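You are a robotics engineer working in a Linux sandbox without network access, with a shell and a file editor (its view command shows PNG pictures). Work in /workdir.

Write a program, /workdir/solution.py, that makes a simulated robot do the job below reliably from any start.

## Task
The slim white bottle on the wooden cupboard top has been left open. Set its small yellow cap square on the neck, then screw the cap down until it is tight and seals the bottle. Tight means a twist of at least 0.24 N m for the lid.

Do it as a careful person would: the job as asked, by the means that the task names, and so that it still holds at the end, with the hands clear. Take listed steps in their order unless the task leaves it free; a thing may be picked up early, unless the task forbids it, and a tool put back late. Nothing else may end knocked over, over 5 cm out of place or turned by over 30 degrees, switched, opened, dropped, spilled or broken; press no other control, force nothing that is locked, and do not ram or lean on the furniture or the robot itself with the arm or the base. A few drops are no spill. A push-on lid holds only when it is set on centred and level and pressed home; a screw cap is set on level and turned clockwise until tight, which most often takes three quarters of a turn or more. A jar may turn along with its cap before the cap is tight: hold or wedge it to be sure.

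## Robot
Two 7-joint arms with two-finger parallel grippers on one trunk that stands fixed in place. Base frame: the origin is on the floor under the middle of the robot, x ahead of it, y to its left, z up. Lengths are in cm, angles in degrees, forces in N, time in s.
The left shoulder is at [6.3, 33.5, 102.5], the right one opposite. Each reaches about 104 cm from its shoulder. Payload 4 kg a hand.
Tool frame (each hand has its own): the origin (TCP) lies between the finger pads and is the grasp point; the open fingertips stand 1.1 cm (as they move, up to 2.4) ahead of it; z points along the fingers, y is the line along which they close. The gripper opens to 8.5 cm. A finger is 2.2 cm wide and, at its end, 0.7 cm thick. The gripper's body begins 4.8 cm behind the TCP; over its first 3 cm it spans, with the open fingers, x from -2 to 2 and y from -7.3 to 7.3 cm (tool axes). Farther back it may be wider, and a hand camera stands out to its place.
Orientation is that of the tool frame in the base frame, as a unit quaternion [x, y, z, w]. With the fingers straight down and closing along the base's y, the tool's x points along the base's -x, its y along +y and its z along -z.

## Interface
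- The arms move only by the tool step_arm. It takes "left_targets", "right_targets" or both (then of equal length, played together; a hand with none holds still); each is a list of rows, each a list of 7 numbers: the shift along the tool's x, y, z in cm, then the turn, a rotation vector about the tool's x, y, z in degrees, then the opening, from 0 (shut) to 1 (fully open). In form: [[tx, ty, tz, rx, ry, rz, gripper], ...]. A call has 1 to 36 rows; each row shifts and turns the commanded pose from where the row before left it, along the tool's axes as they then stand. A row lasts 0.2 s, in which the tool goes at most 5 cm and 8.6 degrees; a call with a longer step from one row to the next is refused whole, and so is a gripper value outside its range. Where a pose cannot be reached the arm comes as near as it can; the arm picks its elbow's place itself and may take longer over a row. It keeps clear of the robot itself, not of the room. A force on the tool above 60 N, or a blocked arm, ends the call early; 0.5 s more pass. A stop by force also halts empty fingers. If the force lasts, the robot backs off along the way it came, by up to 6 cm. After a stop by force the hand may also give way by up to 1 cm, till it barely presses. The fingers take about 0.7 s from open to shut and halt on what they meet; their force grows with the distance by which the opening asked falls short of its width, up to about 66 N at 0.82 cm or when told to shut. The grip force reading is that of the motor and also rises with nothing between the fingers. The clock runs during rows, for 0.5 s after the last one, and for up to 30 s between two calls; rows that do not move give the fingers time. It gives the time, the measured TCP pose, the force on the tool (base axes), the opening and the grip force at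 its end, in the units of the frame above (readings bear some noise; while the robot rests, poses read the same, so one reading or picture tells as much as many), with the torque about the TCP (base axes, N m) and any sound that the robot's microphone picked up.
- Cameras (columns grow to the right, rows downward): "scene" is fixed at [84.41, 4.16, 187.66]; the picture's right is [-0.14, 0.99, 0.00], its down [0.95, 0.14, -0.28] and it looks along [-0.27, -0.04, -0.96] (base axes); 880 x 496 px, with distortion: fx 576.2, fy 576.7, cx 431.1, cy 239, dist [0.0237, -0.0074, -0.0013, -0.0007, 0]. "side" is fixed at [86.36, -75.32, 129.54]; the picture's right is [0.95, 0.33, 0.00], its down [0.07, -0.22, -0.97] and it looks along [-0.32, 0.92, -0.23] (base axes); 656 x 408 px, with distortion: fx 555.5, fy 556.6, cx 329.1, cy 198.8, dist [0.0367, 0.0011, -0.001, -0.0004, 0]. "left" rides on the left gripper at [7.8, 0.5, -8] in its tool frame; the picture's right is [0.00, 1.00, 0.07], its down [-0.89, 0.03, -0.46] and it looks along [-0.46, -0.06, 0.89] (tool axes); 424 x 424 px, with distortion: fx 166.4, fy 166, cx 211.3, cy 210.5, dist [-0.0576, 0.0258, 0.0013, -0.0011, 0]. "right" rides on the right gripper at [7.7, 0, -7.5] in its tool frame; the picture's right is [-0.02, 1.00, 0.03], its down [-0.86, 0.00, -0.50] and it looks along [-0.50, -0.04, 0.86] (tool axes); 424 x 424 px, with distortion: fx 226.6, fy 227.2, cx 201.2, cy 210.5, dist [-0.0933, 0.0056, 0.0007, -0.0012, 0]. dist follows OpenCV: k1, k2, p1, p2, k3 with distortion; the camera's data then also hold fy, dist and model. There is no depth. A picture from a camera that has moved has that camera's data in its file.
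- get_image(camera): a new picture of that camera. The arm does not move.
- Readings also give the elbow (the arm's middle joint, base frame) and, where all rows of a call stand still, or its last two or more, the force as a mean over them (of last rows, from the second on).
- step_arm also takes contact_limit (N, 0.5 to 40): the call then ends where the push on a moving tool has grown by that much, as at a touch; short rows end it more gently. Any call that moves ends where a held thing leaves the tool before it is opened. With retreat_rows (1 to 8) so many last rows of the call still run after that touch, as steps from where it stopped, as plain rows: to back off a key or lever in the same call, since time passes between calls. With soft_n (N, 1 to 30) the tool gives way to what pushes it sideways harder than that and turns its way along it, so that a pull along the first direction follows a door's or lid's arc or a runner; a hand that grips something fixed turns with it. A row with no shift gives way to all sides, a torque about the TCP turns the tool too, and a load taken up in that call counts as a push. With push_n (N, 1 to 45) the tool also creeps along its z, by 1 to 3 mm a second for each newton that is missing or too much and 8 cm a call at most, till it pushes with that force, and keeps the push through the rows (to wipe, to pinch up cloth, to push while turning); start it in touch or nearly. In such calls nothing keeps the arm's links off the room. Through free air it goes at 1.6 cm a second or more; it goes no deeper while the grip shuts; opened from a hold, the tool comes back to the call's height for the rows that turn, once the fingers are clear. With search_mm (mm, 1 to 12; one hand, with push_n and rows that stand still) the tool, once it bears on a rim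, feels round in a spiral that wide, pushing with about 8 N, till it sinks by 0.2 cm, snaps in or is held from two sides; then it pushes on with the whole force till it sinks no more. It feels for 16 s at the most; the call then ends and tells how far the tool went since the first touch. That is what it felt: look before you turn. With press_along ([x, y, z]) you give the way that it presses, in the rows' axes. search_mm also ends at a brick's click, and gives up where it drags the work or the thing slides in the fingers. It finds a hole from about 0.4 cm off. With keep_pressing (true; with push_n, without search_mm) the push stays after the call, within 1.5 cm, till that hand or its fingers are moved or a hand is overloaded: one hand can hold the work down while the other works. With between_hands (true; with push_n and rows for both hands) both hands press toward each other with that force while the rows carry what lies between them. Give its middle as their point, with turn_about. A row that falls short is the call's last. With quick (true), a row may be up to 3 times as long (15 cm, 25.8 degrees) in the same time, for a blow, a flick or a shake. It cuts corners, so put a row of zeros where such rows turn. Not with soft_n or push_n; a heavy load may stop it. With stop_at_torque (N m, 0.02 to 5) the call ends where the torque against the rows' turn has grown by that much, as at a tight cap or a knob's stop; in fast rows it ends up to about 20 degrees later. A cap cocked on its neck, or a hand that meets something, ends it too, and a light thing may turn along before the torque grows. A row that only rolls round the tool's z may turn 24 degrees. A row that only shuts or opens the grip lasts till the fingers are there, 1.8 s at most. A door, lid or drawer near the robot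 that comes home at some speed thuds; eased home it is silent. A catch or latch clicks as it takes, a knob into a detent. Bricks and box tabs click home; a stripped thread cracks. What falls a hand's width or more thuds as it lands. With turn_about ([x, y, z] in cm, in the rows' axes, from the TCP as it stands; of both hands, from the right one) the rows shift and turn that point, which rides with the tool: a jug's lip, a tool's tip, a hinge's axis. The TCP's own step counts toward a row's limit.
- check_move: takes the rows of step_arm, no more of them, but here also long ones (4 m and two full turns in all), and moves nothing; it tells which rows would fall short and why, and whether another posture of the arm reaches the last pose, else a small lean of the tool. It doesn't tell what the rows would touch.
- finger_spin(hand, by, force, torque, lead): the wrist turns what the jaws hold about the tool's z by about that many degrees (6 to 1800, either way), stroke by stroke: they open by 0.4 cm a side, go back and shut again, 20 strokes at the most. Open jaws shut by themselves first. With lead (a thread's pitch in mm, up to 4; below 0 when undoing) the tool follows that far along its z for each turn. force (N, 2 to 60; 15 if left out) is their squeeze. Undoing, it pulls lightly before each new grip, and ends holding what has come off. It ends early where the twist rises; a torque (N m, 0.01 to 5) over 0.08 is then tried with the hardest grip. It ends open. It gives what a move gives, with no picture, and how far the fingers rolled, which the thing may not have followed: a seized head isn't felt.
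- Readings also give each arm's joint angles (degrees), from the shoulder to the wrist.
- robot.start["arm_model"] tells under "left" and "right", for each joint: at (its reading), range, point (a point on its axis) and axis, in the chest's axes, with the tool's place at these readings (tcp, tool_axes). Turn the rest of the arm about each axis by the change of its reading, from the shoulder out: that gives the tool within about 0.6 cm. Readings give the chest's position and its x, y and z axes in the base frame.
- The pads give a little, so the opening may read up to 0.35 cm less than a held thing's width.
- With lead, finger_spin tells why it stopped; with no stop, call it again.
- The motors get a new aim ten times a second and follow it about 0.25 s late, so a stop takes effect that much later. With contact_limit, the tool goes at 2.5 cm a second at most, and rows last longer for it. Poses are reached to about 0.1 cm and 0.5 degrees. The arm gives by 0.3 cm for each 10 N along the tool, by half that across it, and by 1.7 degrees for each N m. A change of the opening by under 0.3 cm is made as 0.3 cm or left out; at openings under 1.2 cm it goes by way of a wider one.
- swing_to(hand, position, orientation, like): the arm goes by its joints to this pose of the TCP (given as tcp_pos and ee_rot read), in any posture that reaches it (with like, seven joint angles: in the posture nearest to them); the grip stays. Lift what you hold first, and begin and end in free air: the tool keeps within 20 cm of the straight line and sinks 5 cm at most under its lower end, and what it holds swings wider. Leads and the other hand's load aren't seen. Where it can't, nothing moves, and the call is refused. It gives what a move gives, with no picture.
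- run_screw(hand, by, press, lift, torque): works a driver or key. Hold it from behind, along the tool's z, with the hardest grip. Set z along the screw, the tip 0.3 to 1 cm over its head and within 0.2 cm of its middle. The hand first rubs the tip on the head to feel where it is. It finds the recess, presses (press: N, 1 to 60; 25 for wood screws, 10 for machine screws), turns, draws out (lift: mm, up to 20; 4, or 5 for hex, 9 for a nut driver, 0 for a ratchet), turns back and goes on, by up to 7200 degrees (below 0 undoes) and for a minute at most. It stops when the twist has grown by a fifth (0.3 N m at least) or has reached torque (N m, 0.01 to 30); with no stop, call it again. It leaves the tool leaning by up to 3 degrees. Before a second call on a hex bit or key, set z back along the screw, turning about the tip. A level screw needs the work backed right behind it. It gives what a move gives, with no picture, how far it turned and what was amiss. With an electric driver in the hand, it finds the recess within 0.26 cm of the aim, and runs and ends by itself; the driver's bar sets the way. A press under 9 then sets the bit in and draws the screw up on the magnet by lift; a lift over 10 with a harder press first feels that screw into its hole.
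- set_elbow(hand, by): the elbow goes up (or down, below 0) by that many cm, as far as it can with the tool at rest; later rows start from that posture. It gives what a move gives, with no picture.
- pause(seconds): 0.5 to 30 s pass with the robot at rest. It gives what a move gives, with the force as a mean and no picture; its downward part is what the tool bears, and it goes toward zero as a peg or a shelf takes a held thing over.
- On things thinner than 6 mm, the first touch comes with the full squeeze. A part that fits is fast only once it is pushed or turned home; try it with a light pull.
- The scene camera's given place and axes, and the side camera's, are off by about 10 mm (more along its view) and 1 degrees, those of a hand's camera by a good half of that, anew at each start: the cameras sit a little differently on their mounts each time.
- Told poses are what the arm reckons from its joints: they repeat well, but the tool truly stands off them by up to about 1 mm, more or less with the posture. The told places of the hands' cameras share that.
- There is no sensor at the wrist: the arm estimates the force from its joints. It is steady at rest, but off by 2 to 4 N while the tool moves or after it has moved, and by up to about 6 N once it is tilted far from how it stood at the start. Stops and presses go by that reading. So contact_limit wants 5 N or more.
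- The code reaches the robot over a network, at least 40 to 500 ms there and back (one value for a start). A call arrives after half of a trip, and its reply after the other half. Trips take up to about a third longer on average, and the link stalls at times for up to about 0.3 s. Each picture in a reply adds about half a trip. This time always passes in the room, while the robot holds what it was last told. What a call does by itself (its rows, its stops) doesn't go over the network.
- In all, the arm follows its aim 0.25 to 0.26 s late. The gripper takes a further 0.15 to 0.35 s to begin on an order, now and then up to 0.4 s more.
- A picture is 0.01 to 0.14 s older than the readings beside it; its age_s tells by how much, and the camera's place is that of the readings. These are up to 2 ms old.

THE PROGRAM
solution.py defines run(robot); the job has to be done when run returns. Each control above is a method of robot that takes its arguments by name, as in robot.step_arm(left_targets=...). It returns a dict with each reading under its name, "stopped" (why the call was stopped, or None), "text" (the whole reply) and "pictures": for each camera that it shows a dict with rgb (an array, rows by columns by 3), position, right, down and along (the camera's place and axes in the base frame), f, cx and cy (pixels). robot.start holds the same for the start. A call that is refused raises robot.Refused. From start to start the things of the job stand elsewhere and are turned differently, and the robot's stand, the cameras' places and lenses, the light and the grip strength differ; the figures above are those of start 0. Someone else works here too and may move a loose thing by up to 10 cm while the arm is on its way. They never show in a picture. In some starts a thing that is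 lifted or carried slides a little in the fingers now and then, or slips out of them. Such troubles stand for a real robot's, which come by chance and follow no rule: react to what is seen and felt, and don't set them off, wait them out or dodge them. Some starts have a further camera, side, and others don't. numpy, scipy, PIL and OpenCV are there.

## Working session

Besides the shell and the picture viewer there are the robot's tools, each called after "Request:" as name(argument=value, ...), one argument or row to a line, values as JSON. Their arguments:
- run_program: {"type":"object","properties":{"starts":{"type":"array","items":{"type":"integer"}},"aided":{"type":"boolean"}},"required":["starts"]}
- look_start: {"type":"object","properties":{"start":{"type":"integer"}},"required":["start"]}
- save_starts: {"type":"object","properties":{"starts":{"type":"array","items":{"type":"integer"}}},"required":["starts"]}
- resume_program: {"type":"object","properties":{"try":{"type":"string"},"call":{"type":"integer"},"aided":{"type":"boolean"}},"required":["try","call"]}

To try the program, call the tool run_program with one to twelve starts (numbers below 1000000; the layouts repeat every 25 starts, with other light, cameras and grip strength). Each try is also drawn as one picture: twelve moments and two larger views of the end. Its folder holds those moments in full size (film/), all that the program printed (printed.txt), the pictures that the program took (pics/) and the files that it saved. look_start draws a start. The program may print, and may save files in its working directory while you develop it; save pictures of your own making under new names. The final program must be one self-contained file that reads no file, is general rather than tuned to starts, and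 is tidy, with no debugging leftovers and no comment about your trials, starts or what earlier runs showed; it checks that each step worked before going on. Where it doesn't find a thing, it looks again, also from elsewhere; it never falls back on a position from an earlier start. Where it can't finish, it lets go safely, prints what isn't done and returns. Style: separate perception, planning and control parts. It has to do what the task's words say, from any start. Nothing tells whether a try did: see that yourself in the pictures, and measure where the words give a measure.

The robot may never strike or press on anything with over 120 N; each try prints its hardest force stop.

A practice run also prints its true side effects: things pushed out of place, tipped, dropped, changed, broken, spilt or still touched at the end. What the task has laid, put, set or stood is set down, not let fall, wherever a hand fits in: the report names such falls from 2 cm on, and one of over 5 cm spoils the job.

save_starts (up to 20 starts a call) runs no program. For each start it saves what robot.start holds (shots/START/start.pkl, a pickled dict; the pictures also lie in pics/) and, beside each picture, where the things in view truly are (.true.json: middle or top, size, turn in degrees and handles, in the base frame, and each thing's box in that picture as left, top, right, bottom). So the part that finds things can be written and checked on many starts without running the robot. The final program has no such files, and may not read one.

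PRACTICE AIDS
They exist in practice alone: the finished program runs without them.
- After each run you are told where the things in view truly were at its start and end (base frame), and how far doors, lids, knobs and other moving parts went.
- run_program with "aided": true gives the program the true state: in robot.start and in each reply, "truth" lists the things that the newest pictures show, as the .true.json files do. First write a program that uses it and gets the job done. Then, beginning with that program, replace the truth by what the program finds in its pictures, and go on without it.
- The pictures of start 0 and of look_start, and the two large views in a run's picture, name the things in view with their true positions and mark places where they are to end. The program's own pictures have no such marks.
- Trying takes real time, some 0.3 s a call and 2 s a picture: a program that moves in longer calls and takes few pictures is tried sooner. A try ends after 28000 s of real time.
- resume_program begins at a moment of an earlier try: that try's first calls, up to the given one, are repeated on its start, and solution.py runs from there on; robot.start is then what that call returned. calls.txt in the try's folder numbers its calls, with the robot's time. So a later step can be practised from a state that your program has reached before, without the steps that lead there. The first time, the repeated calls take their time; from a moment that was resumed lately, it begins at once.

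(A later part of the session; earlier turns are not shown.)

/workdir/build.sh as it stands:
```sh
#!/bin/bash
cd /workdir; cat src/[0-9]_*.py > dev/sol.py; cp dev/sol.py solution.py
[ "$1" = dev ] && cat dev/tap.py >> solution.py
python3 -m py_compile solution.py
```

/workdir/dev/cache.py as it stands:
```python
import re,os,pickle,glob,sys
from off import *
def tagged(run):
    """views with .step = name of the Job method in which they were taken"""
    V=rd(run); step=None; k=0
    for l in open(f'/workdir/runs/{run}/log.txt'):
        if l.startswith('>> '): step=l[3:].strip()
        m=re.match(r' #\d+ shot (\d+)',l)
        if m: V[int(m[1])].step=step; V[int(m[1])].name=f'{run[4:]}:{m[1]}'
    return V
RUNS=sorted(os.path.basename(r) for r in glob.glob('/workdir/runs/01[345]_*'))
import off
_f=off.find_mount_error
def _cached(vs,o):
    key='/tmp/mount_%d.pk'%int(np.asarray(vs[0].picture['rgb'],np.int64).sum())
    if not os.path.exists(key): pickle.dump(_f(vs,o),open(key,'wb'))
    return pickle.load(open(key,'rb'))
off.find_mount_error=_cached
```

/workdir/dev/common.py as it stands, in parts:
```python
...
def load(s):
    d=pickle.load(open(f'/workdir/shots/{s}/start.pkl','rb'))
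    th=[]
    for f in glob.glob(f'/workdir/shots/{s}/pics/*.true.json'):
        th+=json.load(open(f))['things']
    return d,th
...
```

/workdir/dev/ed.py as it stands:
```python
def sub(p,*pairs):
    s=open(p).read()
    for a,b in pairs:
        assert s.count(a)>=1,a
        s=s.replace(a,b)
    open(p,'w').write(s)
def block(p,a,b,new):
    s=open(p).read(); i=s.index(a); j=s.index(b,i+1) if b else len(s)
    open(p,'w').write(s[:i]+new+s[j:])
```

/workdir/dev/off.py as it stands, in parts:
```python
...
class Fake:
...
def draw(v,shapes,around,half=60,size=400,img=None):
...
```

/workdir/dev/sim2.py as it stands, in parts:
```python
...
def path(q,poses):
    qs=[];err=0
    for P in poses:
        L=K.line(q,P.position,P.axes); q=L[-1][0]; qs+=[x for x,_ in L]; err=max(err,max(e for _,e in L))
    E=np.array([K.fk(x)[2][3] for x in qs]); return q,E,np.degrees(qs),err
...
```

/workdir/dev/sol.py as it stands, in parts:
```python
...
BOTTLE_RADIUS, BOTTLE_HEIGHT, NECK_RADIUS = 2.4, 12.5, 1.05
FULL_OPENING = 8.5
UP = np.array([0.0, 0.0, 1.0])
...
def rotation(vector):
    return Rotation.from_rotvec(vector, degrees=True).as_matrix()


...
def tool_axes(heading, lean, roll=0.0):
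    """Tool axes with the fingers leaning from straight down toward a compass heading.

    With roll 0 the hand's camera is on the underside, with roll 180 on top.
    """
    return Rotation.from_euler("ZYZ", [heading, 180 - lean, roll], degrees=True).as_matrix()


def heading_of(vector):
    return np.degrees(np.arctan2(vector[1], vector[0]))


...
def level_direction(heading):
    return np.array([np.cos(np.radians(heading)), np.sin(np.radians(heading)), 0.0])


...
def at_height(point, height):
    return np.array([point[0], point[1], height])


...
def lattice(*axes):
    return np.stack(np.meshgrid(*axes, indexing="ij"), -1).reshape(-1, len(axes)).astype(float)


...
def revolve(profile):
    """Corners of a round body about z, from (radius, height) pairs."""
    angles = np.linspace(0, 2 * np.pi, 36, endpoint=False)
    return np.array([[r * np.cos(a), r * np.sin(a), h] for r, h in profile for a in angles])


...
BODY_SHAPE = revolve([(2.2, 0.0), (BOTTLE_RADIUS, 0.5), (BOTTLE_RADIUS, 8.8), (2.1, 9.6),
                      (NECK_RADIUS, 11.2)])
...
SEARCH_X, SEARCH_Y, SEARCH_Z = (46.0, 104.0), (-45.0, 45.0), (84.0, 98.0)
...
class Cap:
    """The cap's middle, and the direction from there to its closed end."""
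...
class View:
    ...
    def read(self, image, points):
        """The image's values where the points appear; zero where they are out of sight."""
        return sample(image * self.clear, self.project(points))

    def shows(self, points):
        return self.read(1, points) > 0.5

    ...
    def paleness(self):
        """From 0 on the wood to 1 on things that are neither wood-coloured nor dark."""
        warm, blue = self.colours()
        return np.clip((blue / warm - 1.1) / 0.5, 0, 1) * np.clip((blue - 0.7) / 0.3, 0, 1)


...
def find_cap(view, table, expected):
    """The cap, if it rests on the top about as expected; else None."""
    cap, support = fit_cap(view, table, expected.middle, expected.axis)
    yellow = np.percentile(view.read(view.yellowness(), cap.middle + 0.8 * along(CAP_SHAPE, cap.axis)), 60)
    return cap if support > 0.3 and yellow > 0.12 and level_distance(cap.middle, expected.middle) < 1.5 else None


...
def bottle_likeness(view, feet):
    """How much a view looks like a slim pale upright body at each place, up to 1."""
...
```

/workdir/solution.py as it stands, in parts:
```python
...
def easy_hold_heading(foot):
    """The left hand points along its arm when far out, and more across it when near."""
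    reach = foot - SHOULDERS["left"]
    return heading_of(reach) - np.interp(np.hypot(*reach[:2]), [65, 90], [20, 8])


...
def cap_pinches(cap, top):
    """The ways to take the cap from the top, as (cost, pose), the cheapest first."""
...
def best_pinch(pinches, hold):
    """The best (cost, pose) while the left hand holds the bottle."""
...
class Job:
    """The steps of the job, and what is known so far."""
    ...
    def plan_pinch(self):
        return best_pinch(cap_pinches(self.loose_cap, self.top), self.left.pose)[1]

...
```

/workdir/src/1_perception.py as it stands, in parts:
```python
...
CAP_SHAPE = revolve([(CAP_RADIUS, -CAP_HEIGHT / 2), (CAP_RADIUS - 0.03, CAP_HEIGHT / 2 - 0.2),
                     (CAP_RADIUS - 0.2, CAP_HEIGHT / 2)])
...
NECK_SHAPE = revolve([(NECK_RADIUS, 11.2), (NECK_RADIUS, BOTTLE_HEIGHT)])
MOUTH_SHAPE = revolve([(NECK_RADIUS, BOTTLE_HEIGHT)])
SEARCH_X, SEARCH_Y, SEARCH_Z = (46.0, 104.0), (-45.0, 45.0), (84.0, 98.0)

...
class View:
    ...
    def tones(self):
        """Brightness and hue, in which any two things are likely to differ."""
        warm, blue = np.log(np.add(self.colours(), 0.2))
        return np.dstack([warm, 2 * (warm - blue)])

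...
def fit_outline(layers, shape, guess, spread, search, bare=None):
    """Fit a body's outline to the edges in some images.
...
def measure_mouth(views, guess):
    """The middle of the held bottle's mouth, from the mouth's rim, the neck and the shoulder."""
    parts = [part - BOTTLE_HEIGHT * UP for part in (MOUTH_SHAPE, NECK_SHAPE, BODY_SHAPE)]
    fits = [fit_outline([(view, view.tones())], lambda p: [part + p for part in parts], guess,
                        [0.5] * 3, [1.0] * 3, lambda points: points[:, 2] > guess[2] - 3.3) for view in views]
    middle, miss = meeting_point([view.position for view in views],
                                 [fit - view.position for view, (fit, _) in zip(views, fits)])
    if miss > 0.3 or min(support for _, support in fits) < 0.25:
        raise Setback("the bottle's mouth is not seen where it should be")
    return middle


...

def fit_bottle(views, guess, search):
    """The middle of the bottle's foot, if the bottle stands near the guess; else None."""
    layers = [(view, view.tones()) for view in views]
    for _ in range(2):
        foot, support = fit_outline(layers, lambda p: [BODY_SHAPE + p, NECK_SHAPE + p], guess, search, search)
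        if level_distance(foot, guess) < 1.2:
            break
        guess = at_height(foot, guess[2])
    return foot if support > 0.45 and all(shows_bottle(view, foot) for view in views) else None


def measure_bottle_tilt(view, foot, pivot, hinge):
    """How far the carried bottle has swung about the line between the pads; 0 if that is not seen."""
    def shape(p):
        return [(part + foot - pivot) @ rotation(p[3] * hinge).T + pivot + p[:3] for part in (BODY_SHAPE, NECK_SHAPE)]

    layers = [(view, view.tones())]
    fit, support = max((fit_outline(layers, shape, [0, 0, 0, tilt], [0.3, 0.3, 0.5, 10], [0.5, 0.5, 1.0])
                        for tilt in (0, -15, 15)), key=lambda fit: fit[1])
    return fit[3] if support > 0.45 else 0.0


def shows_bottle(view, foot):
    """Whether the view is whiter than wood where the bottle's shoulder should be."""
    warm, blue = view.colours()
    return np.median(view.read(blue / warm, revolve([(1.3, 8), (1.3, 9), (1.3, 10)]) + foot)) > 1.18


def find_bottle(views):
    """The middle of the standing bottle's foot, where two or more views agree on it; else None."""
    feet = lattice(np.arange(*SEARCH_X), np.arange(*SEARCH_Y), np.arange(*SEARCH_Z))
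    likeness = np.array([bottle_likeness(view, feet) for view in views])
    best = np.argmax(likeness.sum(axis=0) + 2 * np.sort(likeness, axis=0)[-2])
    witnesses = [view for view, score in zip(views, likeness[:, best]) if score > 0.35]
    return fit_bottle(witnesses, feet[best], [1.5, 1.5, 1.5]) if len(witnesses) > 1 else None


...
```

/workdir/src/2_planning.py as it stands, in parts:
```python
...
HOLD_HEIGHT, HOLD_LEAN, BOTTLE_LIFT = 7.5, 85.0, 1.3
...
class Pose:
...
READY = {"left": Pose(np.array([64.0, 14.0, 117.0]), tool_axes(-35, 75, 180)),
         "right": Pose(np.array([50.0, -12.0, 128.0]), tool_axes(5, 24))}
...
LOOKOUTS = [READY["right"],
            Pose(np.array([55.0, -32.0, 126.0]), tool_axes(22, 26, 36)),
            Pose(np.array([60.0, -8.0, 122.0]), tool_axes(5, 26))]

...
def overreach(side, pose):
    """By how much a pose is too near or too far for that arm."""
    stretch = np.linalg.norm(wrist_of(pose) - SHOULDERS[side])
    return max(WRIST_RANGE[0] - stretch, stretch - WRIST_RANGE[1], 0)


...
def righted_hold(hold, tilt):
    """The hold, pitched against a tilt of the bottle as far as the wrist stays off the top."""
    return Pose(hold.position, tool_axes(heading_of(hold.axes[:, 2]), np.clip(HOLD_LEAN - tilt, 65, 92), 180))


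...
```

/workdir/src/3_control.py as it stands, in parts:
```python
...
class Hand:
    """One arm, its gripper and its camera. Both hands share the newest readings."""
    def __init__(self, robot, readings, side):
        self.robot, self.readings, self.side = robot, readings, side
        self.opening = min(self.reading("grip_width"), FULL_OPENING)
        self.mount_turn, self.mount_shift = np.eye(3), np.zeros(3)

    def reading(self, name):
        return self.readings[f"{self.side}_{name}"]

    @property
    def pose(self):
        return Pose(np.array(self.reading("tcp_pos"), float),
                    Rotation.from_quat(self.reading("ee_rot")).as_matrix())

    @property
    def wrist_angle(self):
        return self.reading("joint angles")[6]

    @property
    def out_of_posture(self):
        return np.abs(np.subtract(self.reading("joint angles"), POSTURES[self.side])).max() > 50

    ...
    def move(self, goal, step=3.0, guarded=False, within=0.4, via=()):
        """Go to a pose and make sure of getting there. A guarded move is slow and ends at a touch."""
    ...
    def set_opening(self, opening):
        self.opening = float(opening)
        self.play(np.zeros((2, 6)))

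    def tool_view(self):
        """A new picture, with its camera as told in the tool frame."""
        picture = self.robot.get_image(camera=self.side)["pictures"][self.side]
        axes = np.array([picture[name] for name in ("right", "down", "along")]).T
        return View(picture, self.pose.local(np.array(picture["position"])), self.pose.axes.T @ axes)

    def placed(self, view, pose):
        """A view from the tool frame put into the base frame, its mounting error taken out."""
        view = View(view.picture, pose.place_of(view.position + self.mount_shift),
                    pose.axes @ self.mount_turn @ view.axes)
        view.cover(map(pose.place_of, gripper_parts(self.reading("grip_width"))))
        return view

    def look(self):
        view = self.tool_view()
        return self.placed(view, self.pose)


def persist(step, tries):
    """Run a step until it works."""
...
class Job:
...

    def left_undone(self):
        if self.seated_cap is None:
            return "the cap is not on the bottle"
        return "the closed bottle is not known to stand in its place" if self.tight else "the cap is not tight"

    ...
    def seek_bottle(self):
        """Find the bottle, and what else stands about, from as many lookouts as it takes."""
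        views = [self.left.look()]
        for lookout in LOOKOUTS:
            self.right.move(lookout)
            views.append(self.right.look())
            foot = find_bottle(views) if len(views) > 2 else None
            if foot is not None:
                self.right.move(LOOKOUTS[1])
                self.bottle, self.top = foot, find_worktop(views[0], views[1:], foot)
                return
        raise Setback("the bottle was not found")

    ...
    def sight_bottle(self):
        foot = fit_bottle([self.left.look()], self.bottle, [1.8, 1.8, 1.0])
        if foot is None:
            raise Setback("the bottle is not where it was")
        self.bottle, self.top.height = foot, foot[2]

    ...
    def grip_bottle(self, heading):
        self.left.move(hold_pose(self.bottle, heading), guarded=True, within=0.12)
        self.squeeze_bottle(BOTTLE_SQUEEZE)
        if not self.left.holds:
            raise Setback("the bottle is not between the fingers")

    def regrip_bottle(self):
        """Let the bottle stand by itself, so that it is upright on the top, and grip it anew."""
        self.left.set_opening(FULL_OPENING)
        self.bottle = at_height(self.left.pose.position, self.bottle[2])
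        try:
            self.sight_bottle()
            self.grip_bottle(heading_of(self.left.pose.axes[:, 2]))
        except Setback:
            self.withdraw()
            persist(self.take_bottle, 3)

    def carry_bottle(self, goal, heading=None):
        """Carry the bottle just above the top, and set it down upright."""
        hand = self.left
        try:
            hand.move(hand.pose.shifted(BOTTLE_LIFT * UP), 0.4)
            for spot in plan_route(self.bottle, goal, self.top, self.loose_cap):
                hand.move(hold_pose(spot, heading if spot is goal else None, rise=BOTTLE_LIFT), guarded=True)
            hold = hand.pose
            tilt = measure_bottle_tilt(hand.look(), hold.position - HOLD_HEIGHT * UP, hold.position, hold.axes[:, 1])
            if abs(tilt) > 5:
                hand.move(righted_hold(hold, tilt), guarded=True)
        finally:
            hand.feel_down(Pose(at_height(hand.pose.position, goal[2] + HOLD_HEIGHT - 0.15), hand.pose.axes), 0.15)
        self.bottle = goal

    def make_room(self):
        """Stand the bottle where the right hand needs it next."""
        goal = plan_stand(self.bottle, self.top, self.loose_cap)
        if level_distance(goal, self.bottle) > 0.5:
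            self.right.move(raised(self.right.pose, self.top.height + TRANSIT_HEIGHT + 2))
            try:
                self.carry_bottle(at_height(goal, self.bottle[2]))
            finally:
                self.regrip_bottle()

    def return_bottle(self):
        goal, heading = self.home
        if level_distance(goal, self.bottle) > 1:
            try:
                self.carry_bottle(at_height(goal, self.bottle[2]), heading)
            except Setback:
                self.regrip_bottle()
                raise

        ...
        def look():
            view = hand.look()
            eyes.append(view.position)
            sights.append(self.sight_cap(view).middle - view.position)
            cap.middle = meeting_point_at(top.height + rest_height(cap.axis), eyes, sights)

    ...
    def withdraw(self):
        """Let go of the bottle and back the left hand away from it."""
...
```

View /workdir/pics/tilt.png

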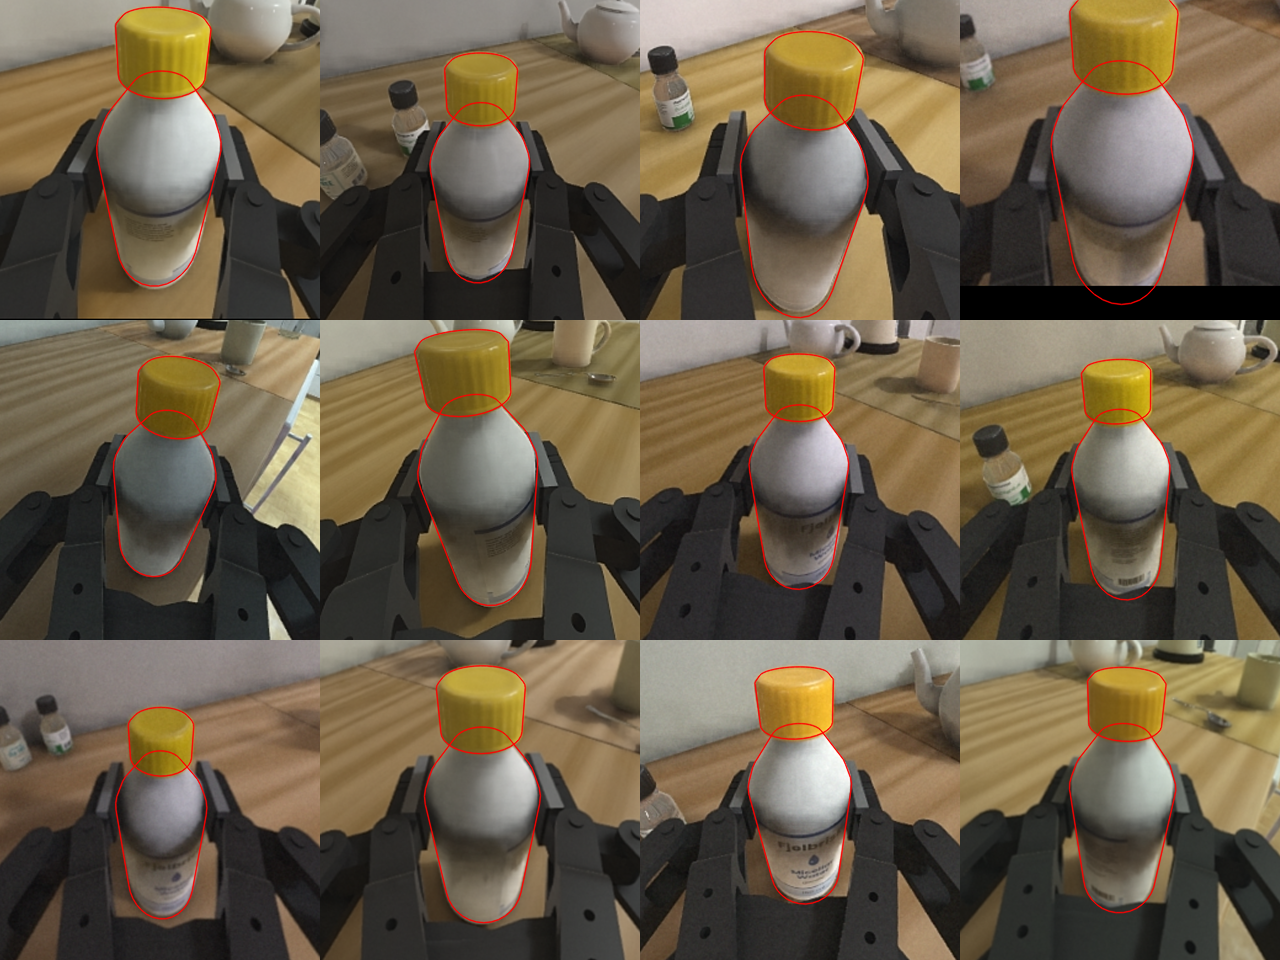

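```bash
cd /workdir/dev; cat > v.py <<'EOF'
from cache import *
V=tagged('029_start43')
feet = lattice(np.arange(*SEARCH_X), np.arange(*SEARCH_Y), np.arange(*SEARCH_Z))
true=np.array([54.3,6.1,90.95])
for vs in (V[4:7],V[4:8],V[8:11]):
    L=np.array([bottle_likeness(v, feet) for v in vs]); b=np.argmax(L.sum(0)+2*np.sort(L,0)[-2]); print(feet[b],L[:,b],[bottle_likeness(v,true[None])[0].round(2) for v in vs])
ims=[draw(v,[(BODY_SHAPE+true,(0,0,255))],v.position+v.axes[:,2],half=212,size=330) for v in V[4:8]]
ims2=[draw(v,[(BODY_SHAPE+true,(0,0,255))],v.position+v.axes[:,2],half=212,size=330,img=v.paleness()) for v in V[4:8]]
cv2.imwrite('/workdir/pics/a.png',np.vstack([np.hstack(ims),np.hstack(ims2)]))
EOF
python3 v.py
```

```text
[56.  7. 89.] [0.02 0.64 0.34] [np.float32(0.0), np.float32(0.64), np.float32(0.0)]
[56.  7. 90.] [0.03 0.65 0.33 0.23] [np.float32(0.0), np.float32(0.64), np.float32(0.0), np.float32(0.13)]
[56.  7. 89.] [0.01 0.65 0.36] [np.float32(0.0), np.float32(0.64), np.float32(0.0)]
```

View /workdir/pics/a.png

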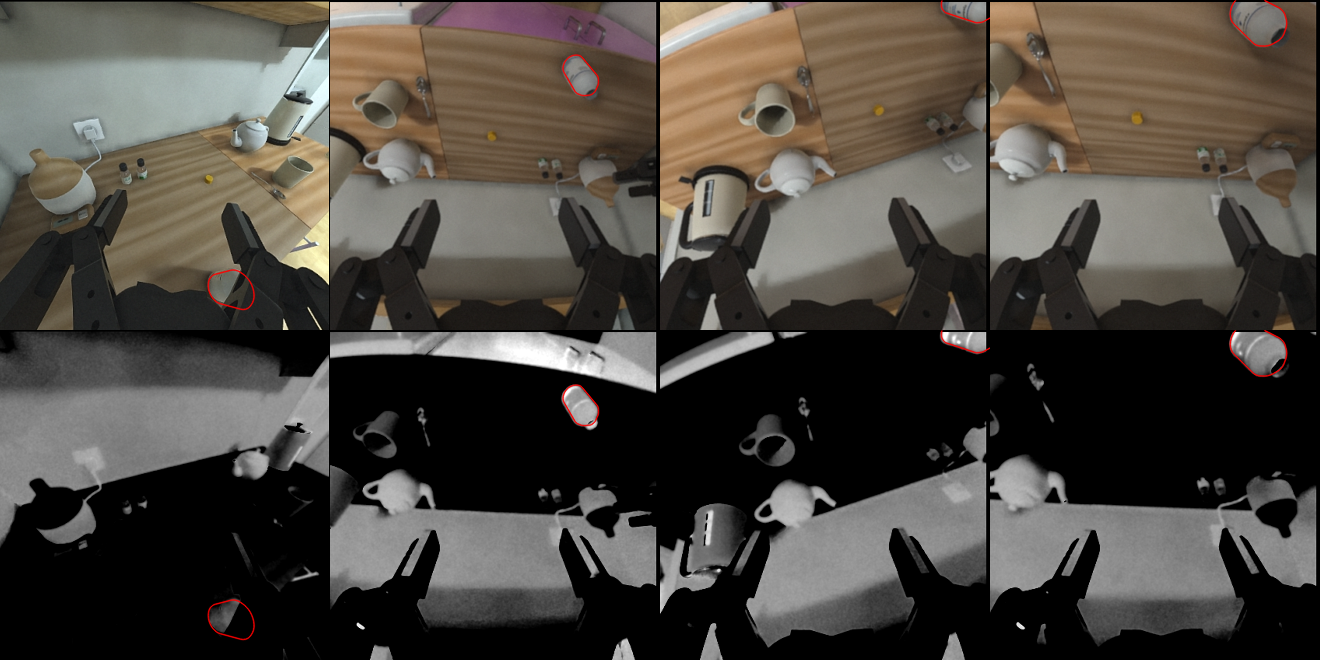

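```bash
cd /workdir/dev; ls ../shots | wc -l; cat > t14.py <<'EOF'
from off import *
cams=[]
for f in sorted(glob.glob('/workdir/shots/*/start.pkl'))[:40]:
    d=pickle.load(open(f,'rb'))
    cams.append({h:(Hand(Fake(d),d,h)) for h in('left','right')})
print(sorted(round(c['right'].tool_view().focal[0]) for c in cams), {c['right'].tool_view().rgb.shape for c in cams})
xs,ys=np.arange(52,97,4),np.arange(24,-29,-4)
feet=lattice(xs,ys,[91]); P=feet[:,None]+revolve([(3.5,0),(3,13)])[::6]
def cov(side,pose,P=P):
    return np.array([c[side].placed(c[side].tool_view(),pose).shows(P).all(1) for c in cams])
def show(m): print((m.mean(0)*9.99).astype(int).reshape(len(xs),len(ys))[::-1])
base=[cov('left',READY['left'])]+[cov('right',p) for p in LOOKOUTS]
show(sum(b.astype(int) for b in base)>=2)
for p in (Pose(np.array([44,-26,124.]),tool_axes(45,15,45)),Pose(np.array([42,2,126.]),tool_axes(0,15)),Pose(np.array([42,-28,130.]),tool_axes(35,15,36))):
    c=cov('right',p); print(p.position,overreach('right',p)); show(sum(b.astype(int) for b in base+[c])>=2)
C=feet[:,None]+revolve([(2.5,1)])[::6]
print('cap'); show(sum(cov('right',p,C).astype(int) for p in LOOKOUTS)>=1)
EOF
python3 t14.py
```

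```text
40
[156, 156, 156, 160, 160, 162, 162, 163, 163, 163, 164, 165, 167, 168, 169, 169, 170, 172, 173, 173, 174, 176, 176, 178, 180, 181, 183, 183, 184, 189, 192, 195, 196, 198, 204, 206, 209, 216, 220, 227] {(424, 424, 3)}
[[8 4 7 9 9 9 9 9 9 9 9 9 9 9]
 [6 1 0 8 9 9 9 9 9 9 9 9 9 9]
 [9 8 6 9 9 9 9 9 9 9 9 9 9 9]
 [9 9 9 9 9 9 9 9 9 9 9 9 9 9]
 [9 9 9 9 9 9 9 9 9 9 9 9 9 9]
 [9 9 9 9 9 9 9 9 9 9 9 9 9 9]
 [8 9 9 9 9 9 9 9 9 9 9 9 9 9]
 [5 8 9 9 9 9 9 9 9 9 9 9 9 9]
 [4 5 8 9 9 9 9 9 9 9 9 9 9 9]
 [1 3 5 8 9 9 9 9 9 9 9 9 9 9]
 [0 1 2 4 8 9 9 9 9 9 9 9 9 9]
 [0 0 0 1 3 5 5 6 7 8 8 9 9 9]]
[ 44. -26. 124.] 0
[[8 4 7 9 9 9 9 9 9 9 9 9 9 9]
 [6 1 0 8 9 9 9 9 9 9 9 9 9 9]
 [9 8 6 9 9 9 9 9 9 9 9 9 9 9]
 [9 9 9 9 9 9 9 9 9 9 9 9 9 9]
 [9 9 9 9 9 9 9 9 9 9 9 9 9 9]
 [9 9 9 9 9 9 9 9 9 9 9 9 9 9]
 [9 9 9 9 9 9 9 9 9 9 9 9 9 9]
 [9 9 9 9 9 9 9 9 9 9 9 9 9 9]
 [8 9 9 9 9 9 9 9 9 9 9 9 9 9]
 [7 8 9 9 9 9 9 9 9 9 9 9 9 9]
 [5 7 8 9 9 9 9 9 9 9 9 9 9 9]
 [3 5 7 9 9 9 9 9 9 9 9 9 9 9]]
[ 42.   2. 126.] 0
[[8 9 9 9 9 9 9 9 9 9 9 9 9 9]
 [8 8 9 9 9 9 9 9 9 9 9 9 9 9]
 [9 9 9 9 9 9 9 9 9 9 9 9 9 9]
 [9 9 9 9 9 9 9 9 9 9 9 9 9 9]
 [9 9 9 9 9 9 9 9 9 9 9 9 9 9]
 [9 9 9 9 9 9 9 9 9 9 9 9 9 9]
 [8 9 9 9 9 9 9 9 9 9 9 9 9 9]
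 [6 8 9 9 9 9 9 9 9 9 9 9 9 9]
 [9 9 9 9 9 9 9 9 9 9 9 9 9 9]
 [7 9 9 9 9 9 9 9 9 9 9 9 9 9]
 [5 8 9 9 9 9 9 9 9 9 9 9 9 9]
 [3 5 8 9 9 9 9 9 9 9 9 9 9 9]]
[ 42. -28. 130.] 0
[[8 4 7 9 9 9 9 9 9 9 9 9 9 9]
 [7 2 0 8 9 9 9 9 9 9 9 9 9 9]
 [9 8 6 9 9 9 9 9 9 9 9 9 9 9]
 [9 9 9 9 9 9 9 9 9 9 9 9 9 9]
 [9 9 9 9 9 9 9 9 9 9 9 9 9 9]
 [9 9 9 9 9 9 9 9 9 9 9 9 9 9]
 [9 9 9 9 9 9 9 9 9 9 9 9 9 9]
 [9 9 9 9 9 9 9 9 9 9 9 9 9 9]
 [8 9 9 9 9 9 9 9 9 9 9 9 9 9]
 [7 9 9 9 9 9 9 9 9 9 9 9 9 9]
 [5 8 9 9 9 9 9 9 9 9 9 9 9 9]
 [3 5 8 9 9 9 9 9 9 9 9 9 9 9]]
cap
[[9 9 9 9 9 9 9 9 9 9 9 9 9 9]
 [9 9 9 9 9 9 9 9 9 9 9 9 9 9]
 [9 9 9 9 9 9 9 9 9 9 9 9 9 9]
 [9 9 9 9 9 9 9 9 9 9 9 9 9 9]
 [9 9 9 9 9 9 9 9 9 9 9 9 9 9]
 [9 9 9 9 9 9 9 9 9 9 9 9 9 9]
 [9 9 9 9 9 9 9 9 9 9 9 9 9 9]
 [9 9 9 9 9 9 9 9 9 9 9 9 9 9]
 [9 9 9 9 9 9 9 9 9 9 9 9 9 9]
 [9 9 9 9 9 9 9 9 9 9 9 9 9 9]
 [9 9 9 9 9 9 9 9 9 9 9 9 9 9]
 [8 9 9 9 9 9 9 9 9 9 9 9 9 9]]
```

```bash
cd /workdir/dev; cat > e.py <<'EOF'
from ed import *
V='../src/1_perception.py'; P='../src/2_planning.py'; C='../src/3_control.py'
sub(P,('''            Pose(np.array([60.0, -8.0, 122.0]), tool_axes(5, 26))]''','''            Pose(np.array([42.0, 0.0, 127.0]), tool_axes(0, 15)),
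            Pose(np.array([60.0, -8.0, 122.0]), tool_axes(5, 26)),
            Pose(np.array([44.0, -26.0, 124.0]), tool_axes(45, 15, 45))]'''))
sub(V,('''SEARCH_X, SEARCH_Y, SEARCH_Z =''','''OPEN_BOTTLE = (BODY_SHAPE, NECK_SHAPE)
CAPPED_BOTTLE = (BODY_SHAPE, CAP_SHAPE + (BOTTLE_HEIGHT + 0.25) * UP)
SEARCH_X, SEARCH_Y, SEARCH_Z ='''),
("def fit_bottle(views, guess, search):","def fit_bottle(views, parts, guess, search):"),
("lambda p: [BODY_SHAPE + p, NECK_SHAPE + p], guess","lambda p: [part + p for part in parts], guess"),
("def find_bottle(views):","def find_bottle(views, parts):"),
("fit_bottle(witnesses, feet[best]","fit_bottle(witnesses, parts, feet[best]"))
block(V,'def measure_bottle_tilt(','def shows_bottle(','''def measure_bottle_tilt(view, parts, foot, pivot, hinge):
    """How far the carried bottle has swung about the line between the pads; 0 if that is not seen."""
    def shape(p):
        return [(part + foot - pivot) @ rotation(p[3] * hinge).T + pivot + p[:3] for part in parts]

    layers = [(view, view.tones())]
    fit, support = max((fit_outline(layers, shape, [0, 0, -0.2, tilt], [0.3, 0.3, 0.7, 10], [0.4, 0.4, 1.0])
                        for tilt in (0, -12, 12)), key=lambda fit: fit[1])
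    return fit[3] if support > 0.62 else 0.0


''')
sub(C,("find_bottle(views) if","find_bottle(views, self.bottle_parts) if"),
("fit_bottle([self.left.look()], self.bottle,","fit_bottle([self.left.look()], self.bottle_parts, self.bottle,"),
('''            hold = hand.pose
            tilt = measure_bottle_tilt(hand.look(), hold.position - HOLD_HEIGHT * UP, hold.position, hold.axes[:, 1])
            if abs(tilt) > 5:
                hand.move(righted_hold(hold, tilt), guarded=True)
''','''            self.straighten_bottle()
'''),
('''    def make_room(self):''','''    def straighten_bottle(self):
        hold = self.left.pose
        tilt = measure_bottle_tilt(self.left.look(), self.bottle_parts, hold.position - HOLD_HEIGHT * UP,
                                   hold.position, hold.axes[:, 1])
        if abs(tilt) > 5:
            self.left.move(righted_hold(hold, tilt), guarded=True)

    def make_room(self):'''),
('''    def left_undone(self):''','''    @property
    def bottle_parts(self):
        return OPEN_BOTTLE if self.seated_cap is None else CAPPED_BOTTLE

    def left_undone(self):'''))
block(C,'    def regrip_bottle(','    def carry_bottle(','''    def release_bottle(self):
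        """Open the fingers, and see that the bottle stands by itself."""
        self.left.set_opening(FULL_OPENING)
        self.bottle = at_height(self.left.pose.position, self.bottle[2])
        self.sight_bottle()

    def regrip_bottle(self):
        """Let the bottle settle upright on the top, and grip it anew."""
        try:
            self.release_bottle()
            self.grip_bottle(heading_of(self.left.pose.axes[:, 2]))
        except Setback:
            self.withdraw()
            persist(self.take_bottle, 3)

''')
sub(C,('''                self.carry_bottle(at_height(goal, self.bottle[2]), heading)
''','''                self.carry_bottle(at_height(goal, self.bottle[2]), heading)
                self.release_bottle()
'''))
EOF
python3 e.py; cd ..; ./build.sh dev; cat dev/drop.py
```

```text
_seat = Job.seat_cap
def _drop(self):
    if getattr(self, 'ndrop', 0) >= 1: return _seat(self)
    self.ndrop = getattr(self, 'ndrop', 0) + 1
    rng = np.random.default_rng(int(self.home[0].sum() * 1000))
    hand = self.right
    axes = tool_axes(rng.uniform(-10, 40), rng.uniform(55, 70), 180 + rng.uniform(-40, 40))
    goal = plan_put(self.held_cap, axes, self.top, self.left.pose).shifted(rng.uniform(4, 9) * UP)
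    self.reach(goal)
    hand.set_opening(CAP_OPENING)
    raise Slip("test drop")
Job.seat_cap = _drop
```

```bash
cd /workdir/dev; nproc; cat > t15.py <<'EOF'
from cache import *
from multiprocessing import Pool
def job(r):
    r=os.path.basename(r); V=tagged(r); rng=np.random.default_rng(int(r[-2:])); out=[]
    S=[v for v in V if v.step=='sight_bottle'][:4]
    true=fit_bottle([S[3]],OPEN_BOTTLE,S[3].pose.position-7.5*UP,[1.8,1.8,1])
    for k,v in enumerate(S):
        for d in (1.5,2.5,3.5,5,7,10):
          for _ in range(3):
            g=true+d*level_direction(rng.uniform(0,360))
            f=fit_bottle([v],OPEN_BOTTLE,g,[1.8,1.8,1])
            out.append(('b',k,d,-1 if f is None else np.linalg.norm(f-true),r,None if f is None else f-true))
    log=open(f'/workdir/runs/{r}/log.txt').read()
    c=np.array([float(x) for x in re.findall(r'find_cap Cap\(\[([^\]]*)\]',log)[-1].split()])
    for k,v in enumerate([v for v in V if v.step in('reach','sight_cap','take_cap') and v.side=='right' and v.pose.position[2]<c[2]+13][-3:]):
        for d in (1.5,2.5,3.5,5,7,10):
          for _ in range(3):
            f=find_cap(v,c[2]-.9,Cap(c+d*level_direction(rng.uniform(0,360)),UP))
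            out.append(('c',k,d,-1 if f is None else np.linalg.norm(f.middle-c),r,None))
    return out
R=sum(Pool(4).map(job,sorted(glob.glob('/workdir/runs/029*'))),[])
for t in 'bc':
  for k in range(4):
    print(t,k,*[(d,sum(0<=e<.6 for e in E),sum(e<0 for e in E),sum(e>=.6 for e in E)) and '%s: ok %d none %d WRONG %d |'%(d,sum(0<=e<.6 for e in E),sum(e<0 for e in E),sum(e>=.6 for e in E)) for d in (1.5,2.5,3.5,5,7,10) for E in [[x[3] for x in R if x[:3]==(t,k,d)]]])
print(*[(x[0],x[1],x[2],x[4][-2:],x[5],round(x[3],1)) for x in R if x[3]>=.6][:25],sep='\n')
EOF
time python3 t15.py
```

```text
2
b 0 1.5: ok 36 none 0 WRONG 0 | 2.5: ok 36 none 0 WRONG 0 | 3.5: ok 30 none 6 WRONG 0 | 5: ok 14 none 22 WRONG 0 | 7: ok 0 none 35 WRONG 1 | 10: ok 0 none 34 WRONG 2 |
b 1 1.5: ok 36 none 0 WRONG 0 | 2.5: ok 36 none 0 WRONG 0 | 3.5: ok 24 none 12 WRONG 0 | 5: ok 7 none 29 WRONG 0 | 7: ok 3 none 33 WRONG 0 | 10: ok 0 none 36 WRONG 0 |
b 2 1.5: ok 36 none 0 WRONG 0 | 2.5: ok 36 none 0 WRONG 0 | 3.5: ok 22 none 14 WRONG 0 | 5: ok 11 none 25 WRONG 0 | 7: ok 1 none 35 WRONG 0 | 10: ok 0 none 36 WRONG 0 |
b 3 1.5: ok 36 none 0 WRONG 0 | 2.5: ok 35 none 1 WRONG 0 | 3.5: ok 22 none 14 WRONG 0 | 5: ok 4 none 32 WRONG 0 | 7: ok 0 none 36 WRONG 0 | 10: ok 0 none 36 WRONG 0 |
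c 0 1.5: ok 21 none 15 WRONG 0 | 2.5: ok 0 none 36 WRONG 0 | 3.5: ok 0 none 36 WRONG 0 | 5: ok 0 none 36 WRONG 0 | 7: ok 0 none 36 WRONG 0 | 10: ok 0 none 36 WRONG 0 |
c 1 1.5: ok 18 none 18 WRONG 0 | 2.5: ok 0 none 36 WRONG 0 | 3.5: ok 0 none 36 WRONG 0 | 5: ok 0 none 36 WRONG 0 | 7: ok 0 none 36 WRONG 0 | 10: ok 0 none 36 WRONG 0 |
c 2 1.5: ok 14 none 22 WRONG 0 | 2.5: ok 0 none 36 WRONG 0 | 3.5: ok 0 none 36 WRONG 0 | 5: ok 0 none 36 WRONG 0 | 7: ok 0 none 36 WRONG 0 | 10: ok 0 none 36 WRONG 0 |
c 3 1.5: ok 0 none 0 WRONG 0 | 2.5: ok 0 none 0 WRONG 0 | 3.5: ok 0 none 0 WRONG 0 | 5: ok 0 none 0 WRONG 0 | 7: ok 0 none 0 WRONG 0 | 10: ok 0 none 0 WRONG 0 |
('b', 0, 10, '41', array([12.45,  3.39, -1.94]), np.float64(13.1))
('b', 0, 10, '42', array([14.16,  5.19, -0.94]), np.float64(15.1))
('b', 0, 7, '47', array([ 0.18, -0.05,  1.06]), np.float64(1.1))
real	2m7.174s
user	3m58.615s
sys	0m11.849s
```

```bash
cd /workdir; grep -h -B1 '= fit_bottle' runs/02[79]*/log.txt | grep fit_outline | sed -E 's/.*\] ([0-9.]+)\).*/\1/' | sort -n | head -14 | tr '\n' ' '; cat > dev/moved.py <<'EOF'


# ---- development add-on: a wrong belief stands in for a moved thing ----
def _rng(self): 
    if not hasattr(self, 'rng'): self.rng = np.random.default_rng(int(abs(self.right.robot.start['right_tcp_pos'][0]) * 1000))
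    return self.rng
_seekb, _sightb, _scan, _take = Job.seek_bottle, Job.sight_bottle, Job.scan_for_cap, Job.take_cap
def seek_bottle(self):
    _seekb(self)
    if not hasattr(self, 'skip'):
        r = _rng(self); self.skip = r.integers(0, 3)
        h = easy_hold_heading(self.bottle) + 180 + r.uniform(-1, 1) * [180, 70, 40][self.skip]
        d = r.uniform(2, 10) * level_direction(h); self.bottle = self.bottle + d; print('TEST bottle belief off', d, 'until stage', self.skip)
def sight_bottle(self):
    if self.skip > 0: self.skip -= 1; return
    _sightb(self)
def scan_for_cap(self):
    ok = _scan(self)
    if not hasattr(self, 'mode'):
        r = _rng(self); self.mode = r.integers(0, 3); self.d = r.uniform(2, 10) * level_direction(r.uniform(0, 360)); print('TEST cap belief off', self.d, 'mode', self.mode)
        if self.mode == 0: self.loose_cap.middle += self.d; self.mode = -1
    return ok
def take_cap(self, a, b):
    if self.mode > 0:
        self.loose_cap.middle += self.d; self.blind = 2 * (self.mode - 1); self.mode = -1
        if best_pinch(cap_pinches(self.loose_cap, self.top), self.left.pose)[0] > 15: self.loose_cap.middle -= 2 * self.d
        a = b = self.plan_pinch().axes
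    _take(self, a, b)
_sightc = Job.sight_cap
def sight_cap(self, view):
    if getattr(self, 'blind', 0) > 0: self.blind -= 1; return self.loose_cap
    return _sightc(self, view)
Job.seek_bottle, Job.sight_bottle, Job.scan_for_cap, Job.take_cap, Job.sight_cap = seek_bottle, sight_bottle, scan_for_cap, take_cap, sight_cap
EOF
./build.sh dev; cat dev/moved.py >> solution.py
```

```text
0.57 0.63 0.66 0.66 0.66 0.67 0.68 0.68 0.68 0.70 0.70 0.70 0.71 0.71 
```

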